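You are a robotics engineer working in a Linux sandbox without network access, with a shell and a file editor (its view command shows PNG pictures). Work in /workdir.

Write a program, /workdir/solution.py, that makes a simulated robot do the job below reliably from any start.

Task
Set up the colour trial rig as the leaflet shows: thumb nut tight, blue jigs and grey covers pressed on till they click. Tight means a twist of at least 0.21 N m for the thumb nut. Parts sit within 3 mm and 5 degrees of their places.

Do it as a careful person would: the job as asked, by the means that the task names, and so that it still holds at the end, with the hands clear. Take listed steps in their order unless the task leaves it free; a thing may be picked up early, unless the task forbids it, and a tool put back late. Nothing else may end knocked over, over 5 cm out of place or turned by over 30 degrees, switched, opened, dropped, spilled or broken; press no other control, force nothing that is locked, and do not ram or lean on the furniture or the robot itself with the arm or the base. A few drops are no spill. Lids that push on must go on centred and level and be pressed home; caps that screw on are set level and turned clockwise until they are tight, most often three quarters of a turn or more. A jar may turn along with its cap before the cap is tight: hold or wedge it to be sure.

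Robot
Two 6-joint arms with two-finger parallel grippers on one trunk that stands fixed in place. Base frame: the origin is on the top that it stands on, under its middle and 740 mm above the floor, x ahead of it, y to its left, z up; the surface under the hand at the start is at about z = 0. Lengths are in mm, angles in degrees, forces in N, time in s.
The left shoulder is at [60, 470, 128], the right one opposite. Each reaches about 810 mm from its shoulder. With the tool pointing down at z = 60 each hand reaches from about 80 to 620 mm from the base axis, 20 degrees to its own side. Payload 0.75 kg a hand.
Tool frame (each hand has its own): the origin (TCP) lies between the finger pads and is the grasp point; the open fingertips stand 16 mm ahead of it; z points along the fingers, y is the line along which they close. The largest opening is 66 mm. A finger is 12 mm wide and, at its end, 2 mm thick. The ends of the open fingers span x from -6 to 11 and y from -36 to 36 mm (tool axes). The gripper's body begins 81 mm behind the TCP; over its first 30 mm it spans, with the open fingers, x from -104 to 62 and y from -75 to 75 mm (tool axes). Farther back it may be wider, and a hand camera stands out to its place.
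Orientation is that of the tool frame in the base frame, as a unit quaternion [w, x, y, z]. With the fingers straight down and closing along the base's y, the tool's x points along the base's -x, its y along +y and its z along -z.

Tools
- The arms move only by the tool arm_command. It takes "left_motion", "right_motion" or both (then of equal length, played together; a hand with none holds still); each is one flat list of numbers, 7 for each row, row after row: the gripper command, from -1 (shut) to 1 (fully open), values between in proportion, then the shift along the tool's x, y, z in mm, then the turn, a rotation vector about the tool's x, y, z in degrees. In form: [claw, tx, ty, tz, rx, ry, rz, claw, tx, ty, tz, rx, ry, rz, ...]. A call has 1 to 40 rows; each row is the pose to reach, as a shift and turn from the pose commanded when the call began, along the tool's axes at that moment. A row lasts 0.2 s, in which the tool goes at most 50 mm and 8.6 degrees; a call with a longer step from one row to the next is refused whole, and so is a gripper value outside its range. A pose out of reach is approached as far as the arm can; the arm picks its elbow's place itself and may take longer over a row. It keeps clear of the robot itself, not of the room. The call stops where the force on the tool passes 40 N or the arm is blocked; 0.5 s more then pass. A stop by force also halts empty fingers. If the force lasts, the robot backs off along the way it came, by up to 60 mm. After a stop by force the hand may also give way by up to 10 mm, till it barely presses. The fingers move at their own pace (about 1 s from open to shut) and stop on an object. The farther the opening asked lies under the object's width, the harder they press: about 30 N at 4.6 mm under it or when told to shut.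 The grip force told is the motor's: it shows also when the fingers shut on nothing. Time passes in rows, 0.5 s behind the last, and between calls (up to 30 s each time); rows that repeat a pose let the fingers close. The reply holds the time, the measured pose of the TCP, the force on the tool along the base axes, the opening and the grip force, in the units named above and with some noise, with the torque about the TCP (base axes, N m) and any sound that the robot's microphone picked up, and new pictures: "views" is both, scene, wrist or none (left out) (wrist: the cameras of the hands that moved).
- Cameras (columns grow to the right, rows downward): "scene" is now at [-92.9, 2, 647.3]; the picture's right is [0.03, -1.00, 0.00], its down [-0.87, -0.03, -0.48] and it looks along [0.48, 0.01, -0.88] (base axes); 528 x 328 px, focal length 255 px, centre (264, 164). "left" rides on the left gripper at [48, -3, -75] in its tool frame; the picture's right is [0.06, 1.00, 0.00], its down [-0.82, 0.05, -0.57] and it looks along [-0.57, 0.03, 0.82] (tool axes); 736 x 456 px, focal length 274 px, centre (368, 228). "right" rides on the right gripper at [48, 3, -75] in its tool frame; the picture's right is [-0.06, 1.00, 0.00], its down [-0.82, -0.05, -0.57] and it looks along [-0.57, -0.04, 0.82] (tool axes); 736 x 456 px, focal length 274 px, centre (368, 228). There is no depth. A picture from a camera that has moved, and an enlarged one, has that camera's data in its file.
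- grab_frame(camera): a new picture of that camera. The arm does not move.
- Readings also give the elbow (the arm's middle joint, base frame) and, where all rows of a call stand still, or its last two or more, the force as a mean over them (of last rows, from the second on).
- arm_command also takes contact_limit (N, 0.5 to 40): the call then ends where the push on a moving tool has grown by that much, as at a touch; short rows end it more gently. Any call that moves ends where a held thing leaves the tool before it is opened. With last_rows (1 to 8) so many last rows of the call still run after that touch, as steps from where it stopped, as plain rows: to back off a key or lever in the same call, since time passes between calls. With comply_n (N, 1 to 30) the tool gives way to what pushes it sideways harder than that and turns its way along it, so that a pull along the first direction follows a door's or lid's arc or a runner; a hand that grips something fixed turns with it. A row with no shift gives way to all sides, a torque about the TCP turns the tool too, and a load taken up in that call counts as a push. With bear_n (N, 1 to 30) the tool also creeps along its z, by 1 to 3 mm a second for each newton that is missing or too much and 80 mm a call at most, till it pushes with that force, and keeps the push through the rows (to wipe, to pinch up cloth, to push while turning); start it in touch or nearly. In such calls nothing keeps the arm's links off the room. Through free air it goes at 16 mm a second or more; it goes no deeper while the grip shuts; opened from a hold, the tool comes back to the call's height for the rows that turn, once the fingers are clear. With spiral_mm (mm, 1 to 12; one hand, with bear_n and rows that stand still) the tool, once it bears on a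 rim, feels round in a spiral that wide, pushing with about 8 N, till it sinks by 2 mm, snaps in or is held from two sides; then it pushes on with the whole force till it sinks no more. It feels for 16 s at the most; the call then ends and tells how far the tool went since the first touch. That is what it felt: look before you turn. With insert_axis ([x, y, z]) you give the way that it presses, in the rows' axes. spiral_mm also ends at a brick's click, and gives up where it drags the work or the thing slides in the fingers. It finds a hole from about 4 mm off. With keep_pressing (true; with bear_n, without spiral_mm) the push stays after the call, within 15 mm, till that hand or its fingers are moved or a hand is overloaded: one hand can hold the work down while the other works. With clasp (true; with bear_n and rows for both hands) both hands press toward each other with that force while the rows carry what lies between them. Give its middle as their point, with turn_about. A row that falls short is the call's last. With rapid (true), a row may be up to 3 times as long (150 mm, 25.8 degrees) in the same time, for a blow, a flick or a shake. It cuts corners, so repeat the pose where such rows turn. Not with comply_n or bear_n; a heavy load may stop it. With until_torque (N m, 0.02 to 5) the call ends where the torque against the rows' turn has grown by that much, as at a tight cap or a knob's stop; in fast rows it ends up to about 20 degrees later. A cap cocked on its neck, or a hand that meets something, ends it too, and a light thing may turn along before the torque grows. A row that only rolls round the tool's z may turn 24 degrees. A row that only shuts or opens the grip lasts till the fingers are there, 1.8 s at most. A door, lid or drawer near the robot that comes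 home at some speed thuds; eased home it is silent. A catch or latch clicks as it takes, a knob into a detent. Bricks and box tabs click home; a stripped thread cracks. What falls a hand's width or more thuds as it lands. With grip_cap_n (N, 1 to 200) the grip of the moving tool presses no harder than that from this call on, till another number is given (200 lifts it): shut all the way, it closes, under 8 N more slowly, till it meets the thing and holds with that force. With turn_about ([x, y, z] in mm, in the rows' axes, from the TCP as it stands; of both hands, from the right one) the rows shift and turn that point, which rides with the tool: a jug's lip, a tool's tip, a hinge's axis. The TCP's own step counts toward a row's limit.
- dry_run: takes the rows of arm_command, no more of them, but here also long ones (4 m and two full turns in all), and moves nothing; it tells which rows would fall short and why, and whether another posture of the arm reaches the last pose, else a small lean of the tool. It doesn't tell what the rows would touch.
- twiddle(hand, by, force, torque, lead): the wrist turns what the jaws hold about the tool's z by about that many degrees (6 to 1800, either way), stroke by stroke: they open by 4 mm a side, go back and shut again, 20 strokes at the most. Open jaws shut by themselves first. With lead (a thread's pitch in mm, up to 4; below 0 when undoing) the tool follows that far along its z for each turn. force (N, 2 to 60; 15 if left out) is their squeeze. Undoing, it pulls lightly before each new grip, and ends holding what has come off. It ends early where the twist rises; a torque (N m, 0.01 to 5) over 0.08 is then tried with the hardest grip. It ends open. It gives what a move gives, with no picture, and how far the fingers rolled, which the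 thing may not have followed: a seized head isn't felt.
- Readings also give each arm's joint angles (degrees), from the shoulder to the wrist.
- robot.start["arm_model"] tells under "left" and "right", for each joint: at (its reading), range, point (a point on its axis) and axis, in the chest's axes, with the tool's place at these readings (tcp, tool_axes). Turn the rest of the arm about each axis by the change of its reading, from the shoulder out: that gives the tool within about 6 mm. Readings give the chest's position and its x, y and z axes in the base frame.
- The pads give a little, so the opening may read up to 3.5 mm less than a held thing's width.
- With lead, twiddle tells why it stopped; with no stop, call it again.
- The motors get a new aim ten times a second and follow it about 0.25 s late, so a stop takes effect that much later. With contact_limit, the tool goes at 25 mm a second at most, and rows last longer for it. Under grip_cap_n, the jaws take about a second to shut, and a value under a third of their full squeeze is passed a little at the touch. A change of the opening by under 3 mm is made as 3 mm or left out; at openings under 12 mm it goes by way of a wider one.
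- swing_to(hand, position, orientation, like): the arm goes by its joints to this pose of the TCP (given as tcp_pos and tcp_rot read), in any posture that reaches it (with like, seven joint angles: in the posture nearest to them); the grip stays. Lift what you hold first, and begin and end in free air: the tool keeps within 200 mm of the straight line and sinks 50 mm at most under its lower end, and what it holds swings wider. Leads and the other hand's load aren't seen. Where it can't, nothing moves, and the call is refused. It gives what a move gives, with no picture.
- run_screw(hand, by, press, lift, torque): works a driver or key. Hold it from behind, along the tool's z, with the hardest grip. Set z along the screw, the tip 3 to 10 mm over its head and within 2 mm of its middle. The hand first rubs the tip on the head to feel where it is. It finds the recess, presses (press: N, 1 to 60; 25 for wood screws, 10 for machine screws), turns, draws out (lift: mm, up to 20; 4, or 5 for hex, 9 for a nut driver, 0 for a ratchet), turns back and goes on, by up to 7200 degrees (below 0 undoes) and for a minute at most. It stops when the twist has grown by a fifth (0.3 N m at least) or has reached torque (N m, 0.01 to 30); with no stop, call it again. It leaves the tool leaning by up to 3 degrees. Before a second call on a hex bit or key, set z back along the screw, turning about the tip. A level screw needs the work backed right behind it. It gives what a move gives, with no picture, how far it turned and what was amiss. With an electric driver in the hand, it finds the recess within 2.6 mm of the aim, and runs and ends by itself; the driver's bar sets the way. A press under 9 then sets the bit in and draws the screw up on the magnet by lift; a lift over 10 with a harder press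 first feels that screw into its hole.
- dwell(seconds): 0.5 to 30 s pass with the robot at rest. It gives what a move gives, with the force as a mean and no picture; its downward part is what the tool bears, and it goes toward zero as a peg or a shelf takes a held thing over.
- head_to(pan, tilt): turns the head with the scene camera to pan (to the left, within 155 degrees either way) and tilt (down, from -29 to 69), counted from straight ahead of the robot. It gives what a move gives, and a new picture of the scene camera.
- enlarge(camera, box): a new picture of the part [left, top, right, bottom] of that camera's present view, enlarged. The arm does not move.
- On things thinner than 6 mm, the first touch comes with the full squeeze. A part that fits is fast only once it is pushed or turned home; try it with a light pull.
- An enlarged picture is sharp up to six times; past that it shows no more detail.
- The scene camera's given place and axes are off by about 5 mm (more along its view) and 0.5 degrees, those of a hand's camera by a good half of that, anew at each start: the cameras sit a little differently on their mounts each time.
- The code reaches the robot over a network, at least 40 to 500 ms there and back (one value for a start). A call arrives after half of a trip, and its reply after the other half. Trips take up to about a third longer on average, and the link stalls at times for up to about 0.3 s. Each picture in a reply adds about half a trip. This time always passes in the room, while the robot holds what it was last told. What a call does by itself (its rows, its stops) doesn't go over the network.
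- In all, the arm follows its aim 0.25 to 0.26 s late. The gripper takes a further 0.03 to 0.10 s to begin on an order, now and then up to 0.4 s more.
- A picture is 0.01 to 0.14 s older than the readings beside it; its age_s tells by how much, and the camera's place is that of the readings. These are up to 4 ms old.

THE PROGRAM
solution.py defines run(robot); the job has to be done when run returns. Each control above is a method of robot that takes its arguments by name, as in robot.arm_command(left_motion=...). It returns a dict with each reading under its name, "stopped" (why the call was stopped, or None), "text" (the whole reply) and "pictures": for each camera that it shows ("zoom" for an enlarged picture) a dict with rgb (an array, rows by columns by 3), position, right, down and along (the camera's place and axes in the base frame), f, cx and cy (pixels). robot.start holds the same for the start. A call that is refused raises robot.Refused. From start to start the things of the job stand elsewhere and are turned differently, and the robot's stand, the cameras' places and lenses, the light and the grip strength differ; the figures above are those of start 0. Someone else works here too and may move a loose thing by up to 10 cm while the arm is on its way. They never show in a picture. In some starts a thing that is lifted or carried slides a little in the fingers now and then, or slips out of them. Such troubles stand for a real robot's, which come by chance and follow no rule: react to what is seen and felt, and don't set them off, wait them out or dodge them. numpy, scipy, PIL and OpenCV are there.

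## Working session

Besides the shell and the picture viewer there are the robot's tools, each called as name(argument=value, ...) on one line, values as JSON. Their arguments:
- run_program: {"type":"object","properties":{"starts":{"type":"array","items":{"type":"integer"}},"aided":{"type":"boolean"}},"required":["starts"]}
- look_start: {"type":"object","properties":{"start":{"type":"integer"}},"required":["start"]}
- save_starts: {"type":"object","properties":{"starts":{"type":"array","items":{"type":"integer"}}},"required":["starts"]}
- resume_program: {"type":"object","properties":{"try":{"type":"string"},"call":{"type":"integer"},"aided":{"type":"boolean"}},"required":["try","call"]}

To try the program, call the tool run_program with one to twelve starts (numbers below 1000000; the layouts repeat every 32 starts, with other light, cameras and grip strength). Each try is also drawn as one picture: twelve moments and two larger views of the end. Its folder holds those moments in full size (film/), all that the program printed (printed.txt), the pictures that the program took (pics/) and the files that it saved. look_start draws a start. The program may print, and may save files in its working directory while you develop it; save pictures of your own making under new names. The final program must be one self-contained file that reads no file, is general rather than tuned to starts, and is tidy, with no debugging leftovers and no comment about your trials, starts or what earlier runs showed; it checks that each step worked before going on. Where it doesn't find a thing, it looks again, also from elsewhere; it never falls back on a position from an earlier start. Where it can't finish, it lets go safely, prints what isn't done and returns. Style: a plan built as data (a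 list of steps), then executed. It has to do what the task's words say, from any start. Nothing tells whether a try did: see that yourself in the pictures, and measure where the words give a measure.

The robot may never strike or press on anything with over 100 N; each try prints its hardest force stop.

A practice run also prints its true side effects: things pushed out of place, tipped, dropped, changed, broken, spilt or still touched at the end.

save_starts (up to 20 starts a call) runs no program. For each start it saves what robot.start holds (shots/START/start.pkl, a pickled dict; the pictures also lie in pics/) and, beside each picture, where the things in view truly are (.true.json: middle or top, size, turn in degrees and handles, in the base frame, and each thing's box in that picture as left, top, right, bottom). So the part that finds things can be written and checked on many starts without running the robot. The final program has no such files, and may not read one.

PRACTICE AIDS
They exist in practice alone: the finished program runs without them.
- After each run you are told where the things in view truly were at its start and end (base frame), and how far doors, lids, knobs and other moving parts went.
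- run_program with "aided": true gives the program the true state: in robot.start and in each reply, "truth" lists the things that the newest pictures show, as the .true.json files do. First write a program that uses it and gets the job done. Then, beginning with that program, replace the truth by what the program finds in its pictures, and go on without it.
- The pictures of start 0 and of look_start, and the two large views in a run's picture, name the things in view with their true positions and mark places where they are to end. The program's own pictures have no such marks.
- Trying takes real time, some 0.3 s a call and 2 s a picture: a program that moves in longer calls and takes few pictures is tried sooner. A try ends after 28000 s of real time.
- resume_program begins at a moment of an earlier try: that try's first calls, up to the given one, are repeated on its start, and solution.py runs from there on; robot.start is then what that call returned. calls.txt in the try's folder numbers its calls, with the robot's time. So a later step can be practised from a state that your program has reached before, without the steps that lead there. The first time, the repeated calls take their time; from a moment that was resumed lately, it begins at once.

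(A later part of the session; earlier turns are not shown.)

View /tmp/m1.png

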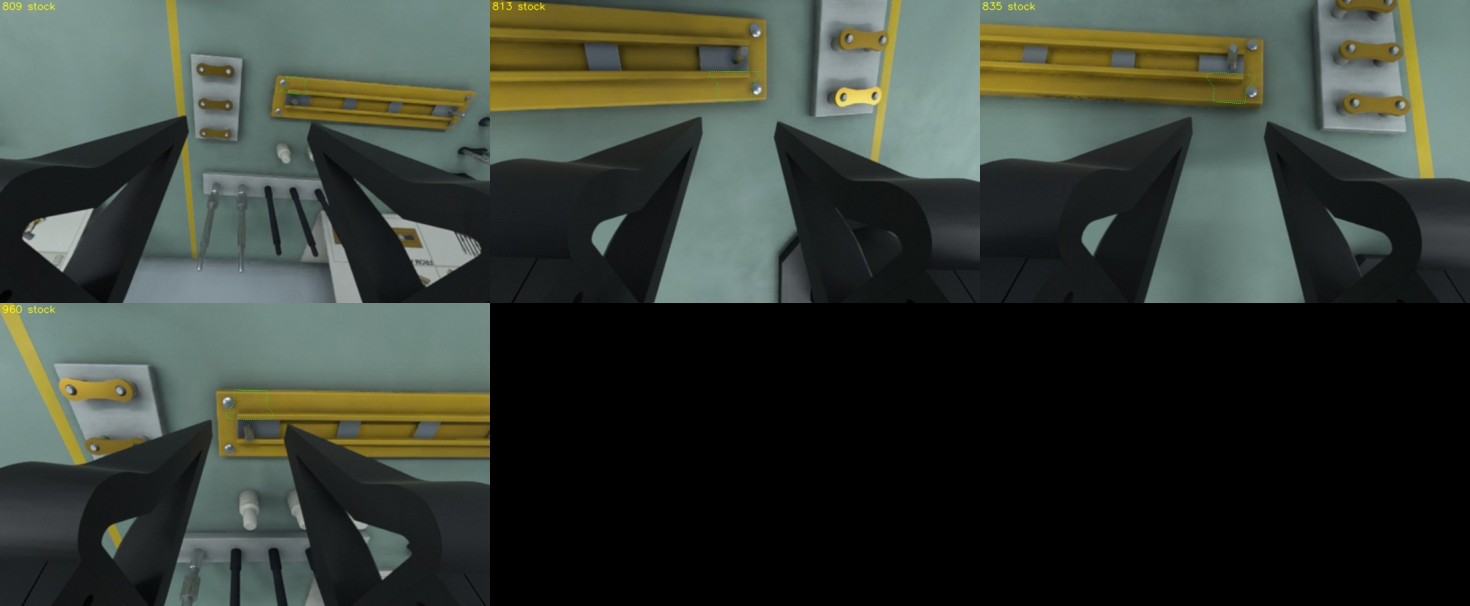

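```bash
cd /workdir && cat src/i_cell.py
```

```text
# --------------------------------------------------------------------------
# The work cell: what is known about it, and looking at it with the hands
# --------------------------------------------------------------------------


WALL = np.mgrid[FAR_EDGE:FAR_EDGE + 1, -900:900:12, 8:400:12].reshape(3, -1).T

SEARCH_ROUND = ((0, 0), (150, 0), (0, -200), (220, -330), (0, -480), (-170, -330), (-170, 0), (0, 200), (-170, 280),
                (220, 300), (0, 520), (0, -680))  # points of the table to look at for a lost thing, counted from the rig


def farthest_apart(postures, count):
    """A varied choice of postures, in an order that is short to go through."""
    Q, weights = np.array(postures), np.array([2, 2, 1.5, 1, 1.3, 0.5])
    chosen = [np.abs(Q - np.median(Q, 0)).sum(1).argmin()]
    while len(chosen) < min(count, len(Q)):
        chosen.append(np.min([np.linalg.norm((Q - Q[k]) * weights, axis=1) for k in chosen], 0).argmax())
    order = [chosen.pop(0)]
    while chosen:
        order.append(chosen.pop(np.argmin([np.abs(Q[k] - Q[order[-1]]).max() for k in chosen])))
    return Q[order]


class Cell:
    def __init__(self, robot, seats):
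        self.robot, self.seats = robot, seats
        self.arms = [Arm(robot, "left"), Arm(robot, "right")]
        self.things, self.rig, self.clutter = [], None, np.zeros((0, 3))
        self.upset = set()  # kinds of which a thing may have fallen over
        self.at_work, self.sightings = None, []
        self.scene, self.scene_error = None, np.eye(4)

    # What is where

    def standing(self):
        """The things that are in no hand."""
        held = [arm.load.thing for arm in self.arms if arm.load]
        return [t for t in self.things if t not in held]

    def forget(self, thing):
        """Gives up what is known of a thing, which may have fallen anywhere."""
        self.upset.add(thing.kind)
        self.things = [t for t in self.things if t is not thing]

    @property
    def clicks(self):
        return sum(arm.clicks for arm in self.arms)

    def loose(self, kind=None):
        return [t for t in self.standing() if t.loose and kind in (None, t.kind)]

    def obstacles(self, *ignored):
        wall = [WALL + (t.T[0, 3], 0, 0) for t in self.things if t.kind is LEAFLET]
        return Obstacles([self.clutter, TRUNK.cloud] + wall + [t.cloud for t in self.standing() if t not in ignored])

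    def neighbours(self, thing):
        return [(t.shape, t.T) for t in self.standing() if t is not thing and t.kind is not LEAFLET
                and np.linalg.norm(t.middle - thing.middle) < t.shape.radius + thing.shape.radius + 60]

    # Moving about

    @staticmethod
    def parking(arm):
        return arm.solve(shift(200, -520 * arm.side, 300) @ DOWN)

    def park(self):
        if self.at_work:
            self.travel(self.at_work, self.parking(self.at_work))
            self.at_work = None

    def travel(self, arm, goal, opening=None, margin=ROOMY):
        """Takes an arm to a posture, with the other one out of its way."""
        if self.at_work is not arm:
            self.park()
            self.at_work = arm
        widest = arm.width if arm.load else max(arm.width, opening or 0)
        arm.sweep(route(arm, goal, self.obstacles(), widest, margin), opening=opening)
        if np.linalg.norm((arm.pose - arm.tool(goal))[:3, 3]) > 20:
            raise Trouble("the %s arm has met something on its way" % arm.name)

    def viewpoints(self, arm, target, distance, tilts, margin):
        """Postures in free air from which the hand's camera sees a point."""
        obstacles, postures = self.obstacles(), []
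        for azimuth, tilt, roll in itertools.product(range(0, 360, 30), tilts, range(0, 360, 45)):
            q = arm.solve(gazing(arm, target, distance, azimuth, tilt, roll), 8)
            if (q is not None and abs(q[3]) < 80 and abs(q[5]) < 150
                    and obstacles.clearance(arm, q, FULL_OPENING, reach=margin) >= margin):
                postures.append(q)
        return postures

    def visit(self, thing, count):
        """Takes a hand to places from which a thing shows well, at a slant, and yields it at each."""
        points, others = thing.cloud[::len(thing.cloud) // 40 + 1], self.neighbours(thing) + [(TRUNK, np.eye(4))]
        options, visited = [], []
        for arm in self.arms:
            for q in self.viewpoints(arm, thing.middle, 190, (35, 50), 25):
                eye = (arm.tool(q) @ arm.mount)[:3, 3]
                met = np.min([shape.entry(T, eye, unit(points - eye))[0] for shape, T in others], 0)
                hidden = np.mean(met < np.linalg.norm(points - eye, axis=1) - 8)
                cost = 10 * hidden + strain(q) + (arm is not self.at_work) + 3 * arm.sameness(arm.tool(q))
                options.append((cost, arm, q, eye))
        for _, arm, q, eye in sorted(options, key=lambda option: option[0]):
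            if len(visited) < count and all(np.linalg.norm(eye - other) > 90 for other in visited):
                visited.append(eye)
                arm.tried.append(arm.tool(q))
                self.travel(arm, q, FULL_OPENING)
                yield arm

    # Looking with the scene camera

    def scene_view(self):
        view = View(self.scene, camera_pose(self.scene) @ self.scene_error)
        view.screens = [(TRUNK, np.eye(4))] + [limb for arm in self.arms for limb in arm.limbs()]
        return view

    def survey(self, pan=0):
        self.park()
        overview = self.robot.head_to(pan=pan, tilt=58)["pictures"]["scene"]
        tiles = [self.robot.enlarge(camera="scene", box=tile)["pictures"]["zoom"] for tile in TILES]
        self.scene = stitched(overview, tiles)
        self.read_scene()

    def read_scene(self):
        view = self.scene_view()
        missing = {kind: 1 for kind in FIXTURES if not any(t.kind is kind for t in self.things)}
        if missing:
            self.things += find(Overhead(view, self.things), missing, self.things)
            self.rig = next((t for t in self.things if t.kind is BASE), None)
        self.clutter = self.take_stock(view).clutter([t for t in self.things if not t.doubtful])

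    def align_scene(self):
        """Corrects the scene camera's place, so that it shows the rig where the hands found it."""
        view = self.scene_view()
        given, points = view.T, corners((-85, 85), (-85, 85), [30])
        pixels = view.project(apply(self.rig.surveyed, points))

        def misfit(twist):
            view.T = given @ from_twist(twist)
            return np.r_[(view.project(apply(self.rig.T, points)) - pixels).ravel() / 0.5, twist / (4, 4, 7, 0.5, 0.5, 0.5)]

        self.scene_error = from_twist(least_squares(misfit, np.zeros(6)).x)
        self.things = [self.rig]
        self.read_scene()

    def take_stock(self, view, centre=None, radius=np.inf):
        """Brings the loose things up to date: all of them, or those that a hand sees round a point."""
        close = centre is not None
        old = [t for t in self.loose() if not close or np.linalg.norm(t.middle - centre) < radius]
        known = [t for t in self.standing() if t not in old]
        flat = Overhead(view, known)
        region = np.linalg.norm(GRID - view.on_level(view.project(centre), 0), axis=2) < radius if close else BENCH
        self.things = [t for t in self.things if t not in old]
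        wanted = {kind: kind.count - sum(t.kind is kind for t in self.things) for kind in PARTS}
        found = find(flat, wanted, known, region, self.upset, old)
        if not close:
            astray = {kind: wanted[kind] - sum(t.kind is kind for t in found) for kind in PARTS if kind in self.upset}
            found += find(flat, astray, known + found, ~BENCH, self.upset)
        for new in found:
            same = [t for t in old if t.kind is new.kind and np.linalg.norm(t.middle - new.middle) < 25]
            thing = min(same, key=lambda t: np.linalg.norm(t.middle - new.middle), default=new)
            if close or not thing.seen_close or np.linalg.norm(thing.middle - new.middle) > 8:
                thing.T, thing.seen_close = new.T, close
            thing.merit = new.merit
            self.things.append(thing)
            if not thing.doubtful:
                self.clutter = self.clutter[np.hypot(*(self.clutter - thing.middle).T[:2]) > thing.shape.radius + 15]
            old = [t for t in old if t is not thing]
        for thing in old:
            if not flat.refutes(thing) and sum(t.kind is thing.kind for t in self.things) < thing.kind.count:
                thing.merit = 0.0
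                self.things.append(thing)
        return flat

    # Looking with the hands

    def view(self, arm):
        view = hand_view(arm, arm.picture())
        view.screens = [(TRUNK, np.eye(4))] + ([(arm.load.shape, arm.pose @ arm.load.grip)] if arm.load else [])
        return view

    def calibrate(self, arm):
        """Looks at the base from many sides, to learn where the hand and its camera truly are."""
        for q in farthest_apart(self.viewpoints(arm, apply(self.rig.T, (0, 0, 30)), 250, (10, 25, 40), 45), 9):
            self.travel(arm, q, FULL_OPENING, margin=35)
            view = self.view(arm)
            found = seek_landmark(BASE.shape, self.rig.T, view, 20 if arm.calibrated else 46)
            if found.support > 0.65:
                self.sightings.append(Sighting(arm, arm.joints, self.rig, view, found))
                adjust(self.arms, self.sightings)
                arm.calibrated = sum(s.arm is arm for s in self.sightings) >= 3

    def look_for(self, thing, arm):
        """Looks at a loose thing from where the hand is. Returns whether it is there."""
        view, centre = self.view(arm), thing.middle
        for radius in (thing.shape.radius + 65, 200):
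            self.take_stock(view, centre, radius)
            if thing in self.things:
                return thing.merit > 0
        return False

    def examine(self, things):
        """Takes a hand's camera to each of some loose things, and forgets those that it does not find."""
        for thing in things:
            if thing in self.things and not any(self.look_for(thing, arm) or thing not in self.things
                                                for arm in self.visit(thing, 2)):
                self.forget(thing)

    def examine_doubtful(self):
        self.examine([t for t in self.things if t.doubtful])

    def search(self, kind):
        """Looks for one more loose thing of a kind: with the scene camera, and then all over the table with the hands'."""
        count = len(self.loose(kind))
        self.upset.add(kind)
        self.survey()
        self.examine_doubtful()
        for x, y in SEARCH_ROUND:
            if len(self.loose(kind)) > count:
                return
            target = self.rig.T[:3, 3] + (x, y, 0)
            postures = [(arm, q) for arm in self.arms for q in self.viewpoints(arm, target, 300, (0, 15, 30), 25)]
            if postures:
                arm, q = min(postures, key=lambda option: strain(option[1]) + 5 * option[0].tool(option[1])[2, 2])
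                self.travel(arm, q, FULL_OPENING)
                self.take_stock(self.view(arm), target, 240)

    def drift(self, view):
        """The small move that takes the rig from where it is known to where this view shows it."""
        members = [t for t in self.things if t is self.rig or (t.seat and t.kind not in (JIG, COVER))]
        assembly = joined([(t.shape, inv(self.rig.T) @ t.T) for t in members])
        others = [(t.shape, t.T) for t in self.things if t.seat and t not in members]
        found = fit(assembly, self.rig.T, view, (1.5, 1.5, 1, 0.25, 0.25, 0.3), (8, 5, 4, 3, 3), others)
        return found.T @ inv(self.rig.T)

    def refit(self, thing, view, sigma, T=None):
        """Fits a thing near its known pose, or near T."""
        return fit(thing.shape, thing.T if T is None else T, view, sigma, (12, 8, 6, 4, 3, 3), self.neighbours(thing))

    def check_grip(self, arm, view):
        """Measures how the load lies in the hand; it may have slid along the pads, or swung or rolled between them."""
        load, tool, view.screens = arm.load, arm.pose, []

        def measured(T):
            return fit(load.shape, T, view, (2, 0.6, 2, 1, 3, 1), (12, 8, 6, 4, 3, 3), frame=tool)

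        down = -tool[2, :3] * (1, 0, 1)
        slides = [tool @ from_twist(np.r_[down * mm, 0, turn, 0]) @ inv(tool)
                  for mm in (0, 4, 8) for turn in (0, -9, 9, -18, 18)]
        rolls = (0, -7, 7, -14, 14, -21, 21) if load.thing.kind in (SHIELD, JIG) else (0,)
        found = measured(tool @ load.grip)
        for changes in (zip(slides[:1] * 6, rolls[1:]), zip(slides[1:], [0] * 14), itertools.product(slides[1:], rolls[1:])):
            if found.support < 0.8:
                best = max((measured(slide @ tool @ load.grip @ rz(roll)) for slide, roll in changes),
                           key=lambda other: other.support, default=found)
                found = best if best.support > found.support + 0.06 else found
        if found.support < 0.5:
            raise Trouble("the %s lies badly in the hand" % load.thing.kind.name)
        load.grip = inv(tool) @ found.T
        view.screens = [(TRUNK, np.eye(4)), (load.shape, found.T)]
        return found
```

```bash
cd /workdir && cat src/j_skills.py src/l_plan.py
```

```text
# --------------------------------------------------------------------------
# Taking things and putting them down
# --------------------------------------------------------------------------

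ELBOW_ROOM = 130.0  # things as near as this may keep the hand from another
NARROW = 12.0  # the opening of fingers that push


def takeable(arms, thing, obstacles, limit=np.inf):
    return any(best_stance(arm, thing, grasp, alike(thing.kind, thing.T), obstacles, 0, limit - grasp.cost)
               for grasp in thing.kind.grasps for arm in arms)


def clearing(cell, things, wanted=None):
    """A move that takes one of some things out of the way, or away from a wanted one. None if there is none."""
    for thing in things:
        obstacles = cell.obstacles(thing)
        spots = free_spots(thing, obstacles, cell.rig, (wanted or thing).middle, ELBOW_ROOM + 20 if wanted else 90)
        as_it_lies = Destination(thing, releases(thing, spots, [thing.kind.lie(thing.T)]), obstacles)
        move = righting(thing, spots, obstacles).move(cell.arms, thing.T) or as_it_lies.move(cell.arms, thing.T)
        if move:
            return move
    return None


def hemmed_in(cell):
    """The loose things that the hands could not take, or only just, once the rig has grown up to their turn."""
    found, grown_up = [], []
    for kind, group in itertools.groupby(cell.seats, lambda seat: seat.kind):
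        grown_up += [apply(cell.rig.T @ seat.T, kind.shape.cloud) for seat in group]
        fixed = Obstacles(grown_up + [TRUNK.cloud] + [t.cloud for t in cell.things if not t.loose])
        found += [t for t in cell.loose(kind) if np.linalg.norm(t.middle - cell.rig.middle) < 260 and not all(
            takeable(cell.arms, Thing(kind, shift(*aside) @ t.T), fixed, 6) for aside in ring(7, 0, n=4))]
    return found


def next_move(cell, kind, goals, lift):
    """The best move toward getting a thing of a kind to one of the goals: straight there, or by way of the table."""
    arms, loose = cell.arms, cell.loose()
    on_rig = lying_over(Thing(kind, goals[0][0]), goals[0][0], loose) + lying_over(cell.rig, cell.rig.T, loose)
    in_the_way = [t for t in on_rig if t.kind is not kind]
    covered = {t: lying_over(t, t.T, loose) for t in [t for t in on_rig if t.kind is kind][:1] or cell.loose(kind)}
    things = [t for t in covered if not covered[t]]
    move = clearing(cell, in_the_way or ([] if things else sum(covered.values(), [])))
    if move:
        return move

    def options(thing):
        """Ways to move a thing, the shortest first."""
        obstacles = cell.obstacles(thing)
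        direct = Destination(thing, goals, obstacles, lift, final=True)
        yield direct.move(arms, thing.T, EASY[True])
        spots = free_spots(thing, obstacles, cell.rig)
        righted = righting(thing, spots, obstacles)
        yield righted.move(arms, thing.T, EASY[False])
        yield restaging(arms, thing, spots, obstacles, (direct, righted)).move(arms, thing.T) if takeable(
            arms, thing, obstacles) else None
        yield direct.move(arms, thing.T) or righted.move(arms, thing.T)

    things = things or list(covered)
    for moves in zip(*map(options, things)):
        if any(moves):
            return min(filter(None, moves), key=lambda m: m.cost - m.thing.seen_close + 3 * (m.thing.merit == 0))
    for thing in things:
        apart = {t: np.linalg.norm(t.middle - thing.middle) for t in loose if t is not thing}
        move = clearing(cell, sorted((t for t in apart if apart[t] < ELBOW_ROOM), key=apart.get), thing)
        if move:
            return move
    return None


def close_in(arm, T, back):
    """Goes to the tool pose T along the fingers, from that far back."""
    arm.settle(T @ shift(z=12 - back), 2, 3)
    arm.glide(T @ shift(z=-14), 12)
    arm.settle(T @ shift(z=-12), 2, 5, 2)
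    arm.glide(T, 5)
    arm.settle(T, 1.2, 0.9, 3)


def grip(thing, pick):
    """Shuts the fingers on a thing, coming from the stance's hover."""
    arm = pick.arm
    close_in(arm, pick.tool, np.linalg.norm(pick.way(pick.empty)))
    arm.set_opening(0)
    if not -6 < arm.width - pick.grasp.width < 3:
        raise Trouble("the %s was missed" % thing.kind.name)
    arm.load = Load(thing, inv(pick.grasp.T), pick)


def confirmed(cell, move):
    """Looks at the thing from the hover. Returns the move fitted to what is seen, or None if it has to be planned anew."""
    thing, pick = move.thing, move.pick
    cell.travel(pick.arm, pick.empty, pick.opening)
    if not cell.look_for(thing, pick.arm):
        pick.arm.tried.append(pick.tool)
        thing.misses += 1
        if thing.misses > 2:
            cell.forget(thing)
        return None
    place = min((T for T, _ in alike(thing.kind, thing.T)), key=lambda T: np.abs(T - pick.place)[:3, :3].sum())
    change = to_twist(inv(pick.place) @ place)
    if np.linalg.norm(change[:3]) > 15 or np.linalg.norm(change[3:]) > 12:
        return None
    pick = stance(pick.arm, thing, pick.grasp, place, cell.obstacles(thing))
    if pick and abs(pick.opening - pick.arm.opening) > 2:
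        pick.arm.set_opening(pick.opening)
    return pick and move._replace(pick=pick)


def let_go(put):
    """Opens the fingers and draws them back."""
    arm = put.arm
    if arm.load:
        arm.load.thing.T = arm.pose @ arm.load.grip
    arm.set_opening(put.opening)
    arm.load = None
    arm.draw(put.way(put.empty))


def set_down(cell, put):
    """Lays the load on the table and looks how it has come to lie."""
    arm, load, thing = put.arm, put.arm.load, put.arm.load.thing
    cell.travel(arm, put.loaded)
    with contextlib.suppress(Trouble):
        cell.check_grip(arm, cell.view(arm))
    lowest = [apply(place, thing.shape.points)[:, 2].min() for place in (put.place, put.tool @ load.grip)]
    T = shift(z=lowest[0] - lowest[1]) @ put.tool
    arm.glide(shift(z=6) @ T, 10)
    arm.glide(shift(z=-0.5) @ T, 4, free=False)
    let_go(put)
    thing.T = thing.kind.levelled(thing.T)
    if thing.kind.lie(thing.T) not in thing.kind.usual:
        cell.upset.add(thing.kind)
    cell.look_for(thing, arm)


def carry_out(cell, move):
    """Takes a thing up, and puts it down again unless the move is final. Returns whether it was where it was expected."""
    move = confirmed(cell, move)
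    if move is None:
        return False
    thing, pick, arm = move.thing, move.pick, move.pick.arm
    arm.tried.append(pick.tool)
    try:
        grip(thing, pick)
    except Trouble:
        cell.upset.add(thing.kind)
        raise
    cell.check_grip(arm, cell.view(arm))
    arm.draw(pick.way(pick.loaded))
    arm.tried.append(move.put.tool)
    if not move.final:
        set_down(cell, move.put)
    return True


def pushing(cell, thing, tip, way):
    """The ways in which a hand can set its fingertips down at a point and push along a way: (cost, arm, tool poses)."""
    obstacles, itself = cell.obstacles(thing), Obstacles([thing.cloud])
    for arm, azimuth, tilt, roll in itertools.product(cell.arms, range(0, 360, 30), (12, 24, 36), range(0, 360, 30)):
        T = shift(*tip) @ rz(azimuth) @ ry(tilt) @ rz(roll) @ DOWN @ shift(z=-FINGERTIP)
        down = [T @ shift(z=-back) for back in range(100, -1, -20)]
        along = [shift(*(way * share)) @ T for share in np.linspace(0.2, 1, 5)]
        poses = down + along + [along[-1] @ shift(z=-back) for back in (30, 60, 100)]
        postures = list(itertools.takewhile(
            lambda q: q is not None and obstacles.clearance(arm, q, NARROW, reach=3) >= TIGHT, map(arm.solve, poses)))
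        if (len(postures) == len(poses) and np.abs(np.diff(postures, axis=0)).max() < 25
                and all(itself.clearance(arm, q, NARROW, reach=3) >= TIGHT for q in postures[:len(down)])):
            yield max(map(strain, postures)) + 3 * arm.sameness(T), arm, (poses[0], T, along[-1], poses[-1])


def best_push(cell, thing):
    """The best of the shortest pushes that take a thing along the ground to where it can be gripped, or None."""
    obstacles, points = cell.obstacles(thing), thing.cloud - thing.middle
    for length in (35, 70, 110):
        options = []
        for way in ring(1, 0, n=12):
            there = Thing(thing.kind, shift(*(way * length)) @ thing.T)
            track = (shift(*(way * distance + 2 * UP)) @ thing.T for distance in range(5, length + 1, 5))
            if (60 < there.middle[0] < 620 and all(obstacles.gap(thing.shape, T, 1) >= 0 for T in track)
                    and takeable(cell.arms, there, obstacles, 6)):
                rear = np.min(points @ way, where=np.abs(points @ np.cross(way, UP)) < 15, initial=0)
                tip = np.r_[(thing.middle + (rear - 14) * way)[:2], thing.cloud[:, 2].min() + 6]
                options += pushing(cell, thing, tip, way * (length + 8))
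        if options:
            return min(options, key=lambda option: option[0])
    return None


def shove(cell, kind):
    """Pushes a thing of a kind, which no grasp reaches, into the open."""
    for thing in cell.loose(kind):
        push = not takeable(cell.arms, thing, cell.obstacles(thing)) and best_push(cell, thing)
        if push:
            _, arm, (hover, first, last, clear) = push
            arm.tried.append(first)
            cell.travel(arm, arm.posture(hover), NARROW)
            close_in(arm, first, 100)
            cell.upset.add(kind)
            arm.glide(last, 5, free=False)
            thing.T = last @ inv(first) @ thing.T
            arm.glide(clear, 12)
            cell.examine([thing])
            return
    raise Trouble("no way to take a %s" % kind.name)


def fetch(cell, kind, goals, lift):
    """Takes up a thing of a kind so that it can go to one of the goals. Returns the stance for that."""
    for _ in range(12):
        cell.examine_doubtful()
        if not cell.loose(kind):
            cell.search(kind)
        if not cell.loose(kind):
            raise Trouble("no %s is to be seen" % kind.name)
        move = next_move(cell, kind, goals, lift)
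        if move is None:
            cell.examine(cell.loose(kind))
            move = next_move(cell, kind, goals, lift)
        if move is None:
            shove(cell, kind)
        elif carry_out(cell, move) and move.final:
            return move.put
    raise Trouble("no %s could be taken up" % kind.name)


def make_safe(cell):
    """After a trouble: puts a load back where it was taken from, even one held by an edge, and draws the hand clear."""
    arm = cell.at_work
    if arm is None:
        return
    if arm.holds():
        rise(cell, arm, UP)
        set_down(cell, arm.load.origin)
    elif arm.load:
        if arm.width > THINNEST:
            rise(cell, arm, UP)
            cell.travel(arm, arm.load.origin.loaded)
            arm.set_opening(arm.load.origin.opening)
        cell.forget(arm.load.thing)
        arm.load = None
    elif arm.squeeze > 5:
        arm.set_opening(arm.width + 10)
    rise(cell, arm, -arm.pose[:3, 2])


def rise(cell, arm, direction):
    """Moves in a straight line till the hand and its load are in free air."""
    obstacles, goal = cell.obstacles(), None
    for distance in range(0, 130, 10):
        q = arm.solve(shift(*(direction * distance)) @ arm.pose, 1)
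        if q is None:
            break
        goal = arm.tool(q)
        if obstacles.clearance(arm, q, arm.width, arm.load) >= ROOMY:
            break
    if goal is not None:
        arm.glide(goal, 8, free=False)
# --------------------------------------------------------------------------
# The plan
# --------------------------------------------------------------------------

CORNERS = dict(zip(("far left", "near left", "far right", "near right"), PINS))
ATTEMPTS = 8
Step = collections.namedtuple("Step", "title action seat")


def find_rig(cell, _):
    """Folds the arms away and looks over the table, from other angles too if the base does not show."""
    for arm in cell.arms:
        arm.sweep([cell.parking(arm)])
    for pan in (0, -20, 20):
        cell.survey(pan)
        if cell.rig:
            return
    raise Trouble("the base is not to be seen")


def calibrate(cell, _):
    for arm in reversed(cell.arms):
        if not arm.calibrated:
            cell.calibrate(arm)
    if not all(arm.calibrated for arm in cell.arms):
        raise Trouble("the hands' cameras do not find the base")
    cell.park()
    cell.align_scene()


def make_room(cell, _):
    """Looks for the parts that are missing, and moves aside those that the growing rig would shut in."""
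    sought = set()
    for _ in range(8):
        cell.examine_doubtful()
        for kind in PARTS:
            if len(cell.loose(kind)) < kind.count and kind not in sought:
                sought.add(kind)
                cell.search(kind)
        move = clearing(cell, hemmed_in(cell))
        if move is None:
            return
        carry_out(cell, move)


def stand_clear(cell, _):
    cell.park()


def make_seats():
    def four(name, kind, height, catches, rest=0.0, hosts=(None,) * 4):
        return [Seat("%s %s" % (corner, name), kind, shift(*at, height) @ rz(-90), catches, rest, host)
                for (corner, at), host in zip(CORNERS.items(), hosts)]

    jigs = four("jig", JIG, 80.3, (30.7,), 0.7)
    return [Seat("drive wheel", WHEEL, shift(z=30), (62, 25)), *four("spindle", SPINDLE, 30, (22,)),
            Seat("spray shield", SHIELD, shift(z=55), (56, 37, 26)), Seat("thumb nut", NUT, shift(z=74), (18,), 7.5),
            *four("cone", CONE, 57.3, (54, 23)), *jigs, *four("cover", COVER, 151.6, (29,), 1, jigs)]


def make_plan(seats):
    base = Seat("base", BASE, np.eye(4), ())
    fastening = {NUT: [("run down", run_down), ("tighten", tighten)],
                 JIG: [("turn", turn_round), ("press home", press_home), ("straighten", turn_round)],
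                 COVER: [("press home", press_home), ("straighten", turn_round)]}
    plan = [Step("find the base", find_rig, base), Step("calibrate the hands", calibrate, base),
            Step("make room round the base", make_room, base)]
    plan += [Step("%s the %s" % (verb, seat.name), action, seat)
             for seat in seats for verb, action in [("put on", put_on)] + fastening.get(seat.kind, [])]
    plan += [Step("check the %s" % seat.name, turn_round, seat) for seat in seats if seat.kind is COVER]
    return plan + [Step("take the hands clear", stand_clear, base)]


def recover(cell):
    """Brings the hands to safety after a trouble, and looks at the table anew."""
    for _ in range(3):
        try:
            make_safe(cell)
            cell.survey()
            return
        except Exception as trouble:
            print("While recovering:", trouble)


def run(robot):
    seats = make_seats()
    cell, plan, failures = Cell(robot, seats), make_plan(seats), collections.Counter()
    while True:
        undone = [step for step in plan if step not in step.seat.done]
        if not undone or failures[undone[0]] == ATTEMPTS:
            break
        step = undone[0]
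        try:
            step.action(cell, step.seat)
            step.seat.done.add(step)
            for arm in cell.arms:
                arm.tried.clear()
        except Exception as trouble:
            print("Could not %s: %s." % (step.title, trouble))
            failures[step] += 1
            recover(cell)
    print("Not done: %s." % "; ".join(step.title for step in undone) if undone else "The rig is set up.")
```

```bash
cd /workdir && cat src/k_assembly.py; cat dev/harness.py | head -120
```

```text
# --------------------------------------------------------------------------
# Checking the parts on the rig
# --------------------------------------------------------------------------

LEANS = (0, 10, -10, 20, -20, 30, -30)
HOLDS = {JIG: [g for along in (15, -15) for g in from_above(88, 4, 20, (0, 180), LEANS, along)],
         COVER: from_above(19, 5, 25.2, (0, 180), LEANS)}  # for turning and pressing a part on its seat
SURE, UNSURE = (1, 1, 0.6, 0.3, 0.3, 4), (1.5, 1.5, 4, 1.5, 1.5, 4)


class Seat:
    """A place on the rig. On its way down the part may land on a rim at the heights catches, and stops at rest.
    A part that sits on another has that one's seat as its host."""

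    def __init__(self, name, kind, T, catches, rest=0.0, host=None):
        self.name, self.kind, self.T, self.catches, self.rest, self.host = name, kind, T, catches, rest, host
        self.thing, self.clicks_before, self.done = None, 0, set()

    def redo(self, action):
        self.done = {step for step in self.done if step.action is not action}

    def turn(self, angle):
        """Notes that the part has turned on its spindle."""
        for seat in filter(None, (self, self.host)):
            seat.thing.T = seat.thing.T @ rz(angle)

    def vacate(self):
        """Counts the part as loose again, and its steps as undone."""
        self.thing.seat, self.thing, self.done = None, None, set()


def sight(cell, seat, view, expected, sigma):
    """Fits a part on the rig; it may have been turned, or have stuck on its way down. None if it does not show clearly."""
    def clarity(found):
        return found.support * min(found.count / 45, 1)

    found = cell.refit(seat.thing, view, sigma, expected)
    if found.support < 0.7:
        changes = [shift(z=catch - seat.rest) for catch in seat.catches]
        changes += [inv(expected) @ slid(seat.kind.shape, expected, view, 5, cell.neighbours(seat.thing))]
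        changes += [rz(yaw) for yaw in range(-80, 81, 10) if yaw and seat.kind in HOLDS]
        best = max((cell.refit(seat.thing, view, sigma, expected @ change) for change in changes), key=clarity)
        found = best if clarity(best) > max(found.support + 0.15, 0.65) else found
    return found.T if clarity(found) > (0.3 if sigma is SURE and found.support > 0.75 else 0.55) else None


def locate(cell, seat, view):
    """The pose of a part on the rig, as the hand that took the view has to go by."""
    expected = cell.drift(view) @ seat.thing.T
    seen = sight(cell, seat, view, expected, SURE)
    seen = expected if seen is None else seen
    turn, top = heading((inv(expected) @ seen)[:3, 0]), seat.kind.shape.points[:, 2].max() * UP
    seat.turn(turn)
    if abs(turn) > 8:
        seat.redo(turn_round)
        raise Trouble("the %s has been turned" % seat.name)
    return shift(*apply(seen, top)[:2], (apply(expected, top) - top)[2]) @ rz(heading(seen[:3, 0]))


def inspect(cell, seat, slanted=False):
    """Makes sure that a part is on its seat, from where the hand is or else from other sides. Returns its height over it."""
    thing, goal, T = seat.thing, cell.rig.T @ seat.T, None
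    here = [cell.at_work] if cell.at_work and not slanted else []
    for arm in itertools.chain(here, cell.visit(thing, 3)):
        view = cell.view(arm)
        drift = cell.drift(view)
        seen = sight(cell, seat, view, drift @ thing.T, UNSURE)
        if seen is None:
            continue
        T, ray = inv(drift) @ seen, unit(apply(seen, thing.shape.centre) - view.eye)
        off = apply(T, thing.shape.centre) - apply(goal, thing.shape.centre)
        off -= ray * (off[:2] @ ray[:2]) / (ray[:2] @ ray[:2] + 0.05)  # distance is what a picture tells least well
        if np.hypot(*off[:2]) < 3.5 and -5 < off[2] < seat.rest + 5 and angle_between(T[:3, 2], UP) < 6:
            seat.turn(heading((inv(thing.T) @ T)[:3, 0]))
            return off[2]
    seat.vacate()
    if T is None:
        cell.forget(thing)
    else:
        thing.T = T
    raise Trouble("the %s is not in its place" % seat.name)


# --------------------------------------------------------------------------
# Putting the rig together
# --------------------------------------------------------------------------

SEARCH = [(0, 0), (0, 0)] + [tuple(ring(radius, 0, n=6)[k, :2]) for radius in (1.3, 2.5) for k in (0, 3, 1, 4, 2, 5)]
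PITCH, STROKE, TWIST = 1.25, 165, 0.33


def align(cell, put, seat):
    """Hovers over the seat, measuring both the grip and the rig. Returns the pose that the load is to reach."""
    arm, load = put.arm, put.arm.load
    on_host = seat.host and inv(seat.host.thing.T) @ put.place
    for _ in range(2):
        view = cell.view(arm)
        cell.check_grip(arm, view)
        place = locate(cell, seat.host, view) @ on_host if seat.host else cell.drift(view) @ put.place
        arm.glide(shift(z=seat.catches[0] + 7) @ place @ inv(load.grip), 10)
    return place


def thread_on(arm, seat, place):
    """Lowers the load past each catch, trying a little to the sides where it lands on a rim."""
    def above(height, aside=(0, 0)):
        return shift(*aside, height) @ place @ inv(arm.load.grip)

    for catch in seat.catches:
        for aside in SEARCH:
            if catch == seat.catches[0]:
                arm.settle(above(catch + 3, aside), 0.5, 2)
            else:
                arm.glide(above(catch + 3, aside), 5, free=False)
            arm.glide(above(catch - 8, aside), 3, free=False)
            if (arm.pose @ arm.load.grip)[2, 3] - place[2, 3] < catch - 3.5:
                break
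        else:
            raise Trouble("the %s does not go on" % seat.name)
    arm.glide(above(seat.rest - 1), 5, free=False)


def put_on(cell, seat):
    """Fetches a part and slides it down onto its seat."""
    kind, goal = seat.kind, cell.rig.T @ seat.T
    if seat.host:
        goal = seat.host.thing.T @ inv(seat.host.T) @ seat.T
    goals = [(goal @ rz(yaw), abs(yaw) / 180) for yaw in range(-180, 180, 15)] if kind is JIG else alike(kind, goal)
    put = fetch(cell, kind, goals, seat.catches[0])
    arm, thing = put.arm, put.arm.load.thing
    cell.travel(arm, put.loaded)
    seat.clicks_before = cell.clicks
    try:
        thread_on(arm, seat, align(cell, put, seat))
    except Trouble:
        if arm.holds():
            if seat.host:
                seat.host.redo(turn_round)
            raise
    let_go(put)
    thing.T, thing.seat, seat.thing = shift(z=seat.rest) @ (goal if seat.host else put.place), seat, thing
    inspect(cell, seat)


def upright(arm, point, roll):
    """The posture with the tool straight down at a point, and the wrist rolled clockwise by so much."""
    return np.r_[arm.posture(shift(*point) @ rz(heading(point - arm.shoulder)) @ DOWN)[:5], roll * arm.side]


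def over_nut(cell, seat):
    """Brings the open fingers round the nut, with the wrist wound back. Returns the arm and its TCP's place."""
    point = seat.thing.T[:3, 3] + (FINGERTIP + 1.5) * UP
    arm = min(cell.arms, key=lambda a: np.linalg.norm(point - a.shoulder))
    cell.travel(arm, upright(arm, point + 60 * UP, -STROKE), 42)
    point[:2] = locate(cell, seat, cell.view(arm))[:2, 3]
    close_in(arm, arm.tool(upright(arm, point, -STROKE)), 60)
    return arm, point


def off_nut(arm):
    arm.set_opening(42)
    arm.glide(shift(z=60) @ arm.pose, 12)


def set_height(cell, seat, height):
    seat.thing.T[2, 3] = (cell.rig.T @ seat.T)[2, 3] + np.clip(height, 0, seat.rest)


def run_down(cell, seat):
    """Turns the nut with a light grip, stroke by stroke, till it meets the shield."""
    arm, point = over_nut(cell, seat)
    lowest = (cell.rig.T @ seat.T)[2, 3] + FINGERTIP + 1.5
    for _ in range(10):
        arm.set_opening(0, most=12)
        point[2] = max(point[2] - PITCH * STROKE / 180, lowest)
        try:
            arm.sweep([upright(arm, point, STROKE)], free=False, until_torque=0.12)
        except Stopped:
            break
        arm.set_opening(42)
        arm.sweep([upright(arm, point, -STROKE)])
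    set_height(cell, seat, point[2] - lowest)
    off_nut(arm)
    height = inspect(cell, seat, slanted=True)
    set_height(cell, seat, height)
    if height > 2.5:
        raise Trouble("the thumb nut is not down")


def tighten(cell, seat):
    """Twists the nut with a firm grip, a little at a time, till the wrist feels that it is tight."""
    arm, point = over_nut(cell, seat)
    arm.set_opening(0)
    for roll in np.arange(2 - STROKE, 0, 2):
        arm.follow([upright(arm, point, roll)], free=False)
        if -arm.moment @ arm.pose[:3, 2] >= TWIST:
            set_height(cell, seat, 0)
            off_nut(arm)
            return
    seat.redo(run_down)
    raise Trouble("the thumb nut is not tight")


def stances_at(cell, thing):
    """The stances in which a hand can take hold of a part on its seat."""
    obstacles = cell.obstacles(thing)
    found = [stance(arm, thing, grasp, thing.T, obstacles, None) for arm in cell.arms for grasp in HOLDS[thing.kind]]
    for hold in filter(None, found):
        hold.cost += hold.grasp.cost
        yield hold


def strokes(cell, thing, turns):
    """Ways to turn a seated part by one of some angles, or as far as an arm can: (cost, angle, first and last stance)."""
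    obstacles = cell.obstacles(thing)
    for first, turn in itertools.product(stances_at(cell, thing), turns):
        arm, grasp = first.arm, first.grasp
        angles, last = [], arm.solve(thing.T @ grasp.T)
        for angle in np.linspace(0, turn, int(abs(turn) / 6) + 2)[1:]:
            q = arm.solve(thing.T @ rz(angle) @ grasp.T, 6)
            if q is None or np.abs(q - last).max() > 25 or obstacles.clearance(arm, q, first.opening, reach=3) < 3:
                break
            angles, last = [angle] + angles, q
        for angle in angles:
            end = stance(arm, thing, grasp, thing.T @ rz(angle), obstacles, None)
            if end:
                yield abs(turn - angle) / 6 + max(first.cost, end.cost + grasp.cost), angle, first, end
                break


def take_hold(cell, seat, hold, force):
    """Grips a part on its seat. Returns the part's pose as that hand sees it."""
    arm = hold.arm
    arm.tried.append(hold.tool)
    cell.travel(arm, hold.empty, hold.opening)
    seen = locate(cell, seat, cell.view(arm))
    close_in(arm, seen @ hold.grasp.T, np.linalg.norm(hold.way(hold.empty)))
    arm.set_opening(0, most=force)
    if abs(arm.width - hold.grasp.width) > 4:
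        raise Trouble("the %s was missed" % seat.name)
    return seen


def turn_round(cell, seat):
    """Looks at a jig or a cover, and turns it on its spindle till it points as in the leaflet."""
    thing, goal = seat.thing, cell.rig.T @ seat.T
    for _ in range(8):
        inspect(cell, seat)
        off = heading((inv(thing.T) @ goal)[:3, 0])
        if abs(off) < 2:
            return
        turns = [off] + [off - 360 * np.sign(off)] * int(abs(off) > 120)
        best = min(strokes(cell, thing, turns), key=lambda option: option[0], default=None)
        if best is None:
            break
        _, _, first, end = best
        arm, grasp = first.arm, first.grasp
        seen = take_hold(cell, seat, first, 15)
        turn = best[1] + heading((inv(thing.T) @ first.place)[:3, 0])
        arm.follow([arm.posture(seen @ rz(turn * share) @ grasp.T) for share in eased(abs(turn) / 6)], free=False)
        seat.turn(turn)
        let_go(end)
    raise Trouble("the %s is turned wrongly" % seat.name)


def press_home(cell, seat):
    """Holds a part firmly and presses it down, harder and harder till it clicks; else it is to be put on anew."""
    for _ in range(2):
        if cell.clicks > seat.clicks_before:
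            break
        hold = min(stances_at(cell, seat.thing), key=lambda option: option.cost, default=None)
        if hold is None:
            raise Trouble("no way to press the %s" % seat.name)
        arm = hold.arm
        take_hold(cell, seat, hold, 200)
        q, start = arm.q, arm.pose[:3, 3]
        with contextlib.suppress(Stopped):
            for force in range(4, 46, 3):
                arm.follow([q], free=False, push=(0, 0, -force), rest=2)
                if cell.clicks > seat.clicks_before or np.linalg.norm(arm.pose[:3, 3] - start) > 9:
                    break
        arm.follow([arm.q], free=False)
        let_go(hold)
    if cell.clicks == seat.clicks_before:
        seat.vacate()
        raise Trouble("the %s has not clicked" % seat.name)
    set_height(cell, seat, 0)
import pickle,os,time,base64,zlib,sys,re,traceback
np.set_printoptions(precision=2,suppress=True,linewidth=190)
LOG=[]; OUT=open('trace.txt','w'); NCALL=[0]; T00=time.process_time()
def say(*a): print('[%d]'%NCALL[0],*a,file=OUT,flush=True)
class Proxy:
    def __init__(s,r): s.r=r; s.start=r.start; s.Refused=r.Refused; s.truth={}
    def __getattr__(s,n):
        f=getattr(s.r,n)
        def g(**k):
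            NCALL[0]+=1; o=f(**k)
            extra={x:o[x] for x in o if not(x.startswith(('left','right','chest','head')) or x in('text','pictures','clock','stopped','truth','taken','stops so far'))}
            if n!='enlarge' and (o.get('stopped') or extra) or 'out of reach' in o['text']: say('   !!',n,o.get('stopped'),extra,'OOR' if 'out of reach' in o['text'] else '')
            if n in('twiddle',) or re.search('click|thud|sound|crack',o['text']): say('   TEXT',' | '.join(l for l in o['text'].split('\n') if not l.startswith(('left_','right_','chest','head ','truth')))[:600])
            if n=='grab_frame' and NCALL[0]<19: say('KEYS',list(o))
            if o.get('truth'): TRUTH[:]=o['truth']
            return o
        return g
TRUTH=[]
def short(T):
    return '(%.1f %.1f %.1f | tilt %.1f yaw %.1f)'%(*T[:3,3],angle_between(T[:3,2],UP),heading(T[:3,0]))
def overlay(tag,view,items):
    im=view.rgb.copy()
    for shape,T,col in items:
        P=outline(shape,T,view,3.0)[0]
        for u,v in view.project(apply(T,P)): im[int(v),int(u)]=col
    cv2.putText(im,'%d %s'%(NCALL[0],tag),(3,14),0,0.5,(255,255,0),1,cv2.LINE_AA)
    cv2.imwrite('v_%04d_%s.jpg'%(NCALL[0],tag.replace(' ','_')),im[...,::-1],[cv2.IMWRITE_JPEG_QUALITY,88])
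def wrapm(cls,name):
    def deco(h):
        f=getattr(cls,name); setattr(cls,name,lambda s,*a,**k:h(f,s,*a,**k))
    return deco
def wrapf(name):
    def deco(h):
        if name in globals(): f=globals()[name]; globals()[name]=lambda *a,**k:h(f,*a,**k)
    return deco
@wrapm(Arm,'follow')
def _(f,s,path,*a,**k):
    try: f(s,path,*a,**k)
    finally:
        G=s.tool(path[-1]); P=s.pose; e=to_twist(inv(G)@P)
        say('  %s n=%d to'%(s.name[0],len(path)),G[:3,3].round(1),'err',(P[:3,3]-G[:3,3]).round(1),'%.1fdeg'%np.linalg.norm(e[3:]),'F',s.force.round(0),'Mz %.2f'%s.moment[2],'w %.1f'%s.width,k.get('push',''))
MOT=[]
@wrapm(Arm,'send')
def _(f,s,aims,*a,**k):
    c=s.command; j=s.joints; r=False
    try: f(s,aims,*a,**k); r=True
    finally: MOT.append(dict(call=NCALL[0],arm=s.name,step=inv(c)@aims[-1],j0=j,j=s.joints,ok=r,stand=s.stand,force=s.force,n=len(aims),load=s.load and s.load.thing.kind.name,clock=s.reply['clock']))
@wrapm(Arm,'learn')
def _(f,s,goal,lead,travel):
    MOT[-1].update(goal=goal-s.offsets,lead=lead,travel=travel); f(s,goal,lead,travel)
@wrapm(Arm,'set_opening')
def _(f,s,o,*a,**k):
    P=s.pose; r=f(s,o,*a,**k); say('  open %.1f -> %.1f  %.0fN moved'%(o,s.width,s.squeeze),(s.pose[:3,3]-P[:3,3]).round(1)); return r
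def listing(s): return [(t.kind.name,t.T,t.seat and t.seat.name,t.merit,t.seen_close) for t in s.things]
@wrapm(Cell,'view')
def _(f,s,arm):
    v=f(s,arm); LOG.append(dict(call=NCALL[0],arm=arm.name,jpg=cv2.imencode('.png',v.rgb)[1],T=v.T,f=v.f,c=v.c,tool=arm.pose,width=arm.width,load=arm.load and (arm.load.thing.kind.name,arm.load.grip),things=listing(s),truth=list(TRUTH),upset=[k.name for k in s.upset])); return v
@wrapm(Cell,'take_stock')
def _(f,s,view,centre=None,radius=np.inf):
    before={t:t.middle for t in s.things}; t0=time.process_time(); r=f(s,view,centre,radius)
    L=[t for t in s.loose() if centre is None or t not in before or np.linalg.norm(t.middle-centre)<radius]
    say(' stock %.1fs'%(time.process_time()-t0),'; '.join('%s %.2f %s t%.0f %s'%(t.kind.name.split()[-1],t.merit,t.middle.round().astype(int),angle_between(t.T[:3,2],UP),'d%.1f'%np.linalg.norm(t.middle-before[t]) if t in before else 'NEW') for t in L),*['GONE '+t.kind.name for t in before if t not in s.things])
    overlay('stock',view,[(t.shape,t.T,(0,255,0) if t.merit else (255,0,0)) for t in L])
    if centre is None: LOG.append(dict(call=NCALL[0],arm='scene',jpg=cv2.imencode('.jpg',view.rgb,[cv2.IMWRITE_JPEG_QUALITY,97])[1],T=view.T,f=view.f,c=view.c,things=listing(s),upset=[k.name for k in s.upset]))
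    return r
FITS=[]
@wrapm(Cell,'refit')
def _(f,s,thing,view,*a,**k):
    F=f(s,thing,view,*a,**k); FITS.append(F); return F
@wrapf('sight')
def _(f,cell,seat,view,expected,sigma):
    FITS.clear(); T=f(cell,seat,view,expected,sigma); F=next((x for x in FITS if x.T is T),FITS[0]); c=seat.thing.shape.centre
    say(' sight',seat.name,'%.2f n=%d'%(F.support,F.count),'NONE' if T is None else 'WIDE' if F is not FITS[0] else '',short(F.T),'moved',(apply(F.T,c)-apply(expected,c)).round(1)); overlay('sight',view,[(seat.thing.shape,F.T,(0,255,0) if T is not None else (255,0,0))]); return T
@wrapm(Cell,'check_grip')
def _(f,s,arm,view,*a,**k):
    g=arm.load.grip
    try: F=f(s,arm,view,*a,**k)
    except Trouble: overlay('gripfail',view,[(arm.load.shape,arm.pose@g,(255,0,0))]); raise
    say(' grip %.2f n=%d'%(F.support,F.count),'change',to_twist(arm.load.grip@inv(g)).round(1)); sc,view.screens=view.screens,[]; overlay('grip',view,[(arm.load.shape,F.T,(0,255,0))]); view.screens=sc; return F
@wrapm(Cell,'drift')
def _(f,s,view,*a,**k):
    D=f(s,view,*a,**k); say(' drift',to_twist(inv(s.rig.T)@D@s.rig.T).round(2)); return D
@wrapf('next_move')
def _(f,*a,**k):
    t0=time.process_time(); m=f(*a,**k); say('MOVE none') if m is None else say('MOVE %.1fs'%(time.process_time()-t0),m.thing.kind.name,m.thing.middle.round(),m.pick.arm.name,'final' if m.final else 'to %s'%short(m.put.place),'cost %.1f grasp %d'%(m.cost,m.thing.kind.grasps.index(m.pick.grasp)),'open',m.pick.opening,m.put.opening,m.pick.empty.round(0),m.put.loaded.round(0)); return m
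@wrapf('carry_out')
def _(f,cell,m):
    if not m.final: say('CARRY',m.thing.kind.name,m.pick.arm.name,'grasp',m.thing.kind.grasps.index(m.pick.grasp),short(m.pick.place),'to',short(m.put.place))
    return f(cell,m)
@wrapf('inspect')
def _(f,cell,seat,*a,**k):
    r=f(cell,seat,*a,**k); say('INSPECT',seat.name,'h %.1f yaw %.1f'%(r,heading(seat.thing.T[:3,0])),[(t['centre'],t['yaw'],t['tilt']) for t in truly(seat.kind.name,seat.thing.middle) if np.linalg.norm(t['centre']-seat.thing.middle)<25]); return r
KINDS={k.name:k for k in list(globals().values()) if isinstance(k,Kind)}
def snapshot(cell,tag,extra=None):
    st=dict(call=NCALL[0],arms=[{k:v for k,v in a.__dict__.items() if k not in('robot','reply','load')} for a in cell.arms],things=listing(cell),clutter=cell.clutter.astype('f2'),at=cell.at_work and cell.at_work.name,upset=[k.name for k in cell.upset],scene_error=cell.scene_error,extra=extra)
    pickle.dump(st,open('state_%04d_%s.pkl'%(NCALL[0],tag.replace(' ','_')),'wb')); say('== state',tag,'cpu %.0f'%(time.process_time()-T00))
def restore(robot,st,seats):
    cell=Cell.__new__(Cell); cell.robot=robot; cell.arms=[]; cell.sightings=[]; cell.scene=None
    for d in st['arms']: a=Arm.__new__(Arm); a.__dict__.update(d); a.robot=robot; a.load=None; cell.arms.append(a)
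    cell.things=[]
    for n,T,seat,merit,close in st['things']:
        t=Thing(KINDS[n],T,merit); t.seen_close=close; cell.things.append(t)
        if seat: t.seat=next(x for x in seats if x.name==seat); t.seat.thing=t
    cell.rig=next(t for t in cell.things if t.kind is BASE); cell.clutter=st['clutter'].astype(float); cell.at_work=next((a for a in cell.arms if a.name==st['at']),None); NCALL[0]=st['call']
    cell.upset={KINDS[n] for n in st['upset']}; cell.scene_error=st['scene_error']
    return cell
def finish(): pickle.dump(MOT,open('mot.pkl','wb')); pickle.dump(LOG,open('log.pkl','wb')); OUT.flush()
STATE=None
def truly(name,near=None):
    L=[t for t in TRUTH if name in t['name']]
    if near is not None: L=sorted(L,key=lambda t:np.linalg.norm(np.array(t['centre'])[:len(near)]-near))[:1]
    return [{k:v for k,v in t.items() if k not in('name','box')} for t in L]

def wrap_step(name):
    f=globals()[name]
    def g(cell,seat):
        say('STEP',name,seat.name,'cpu %.0f'%(time.process_time()-T00))
        try: f(cell,seat)
        except Exception as e: say('TROUBLE',e,'@',[(x.name,x.lineno) for x in traceback.extract_tb(e.__traceback__) if x.name not in('_','<lambda>','g')][-4:]); raise
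        if 0: say('  TRUE',[(t['centre'],t['yaw'],t['tilt'],t['foot_top_z']) for t in truly(seat.kind.name,seat.thing.middle) if np.linalg.norm(t['centre']-seat.thing.middle)<25])
```

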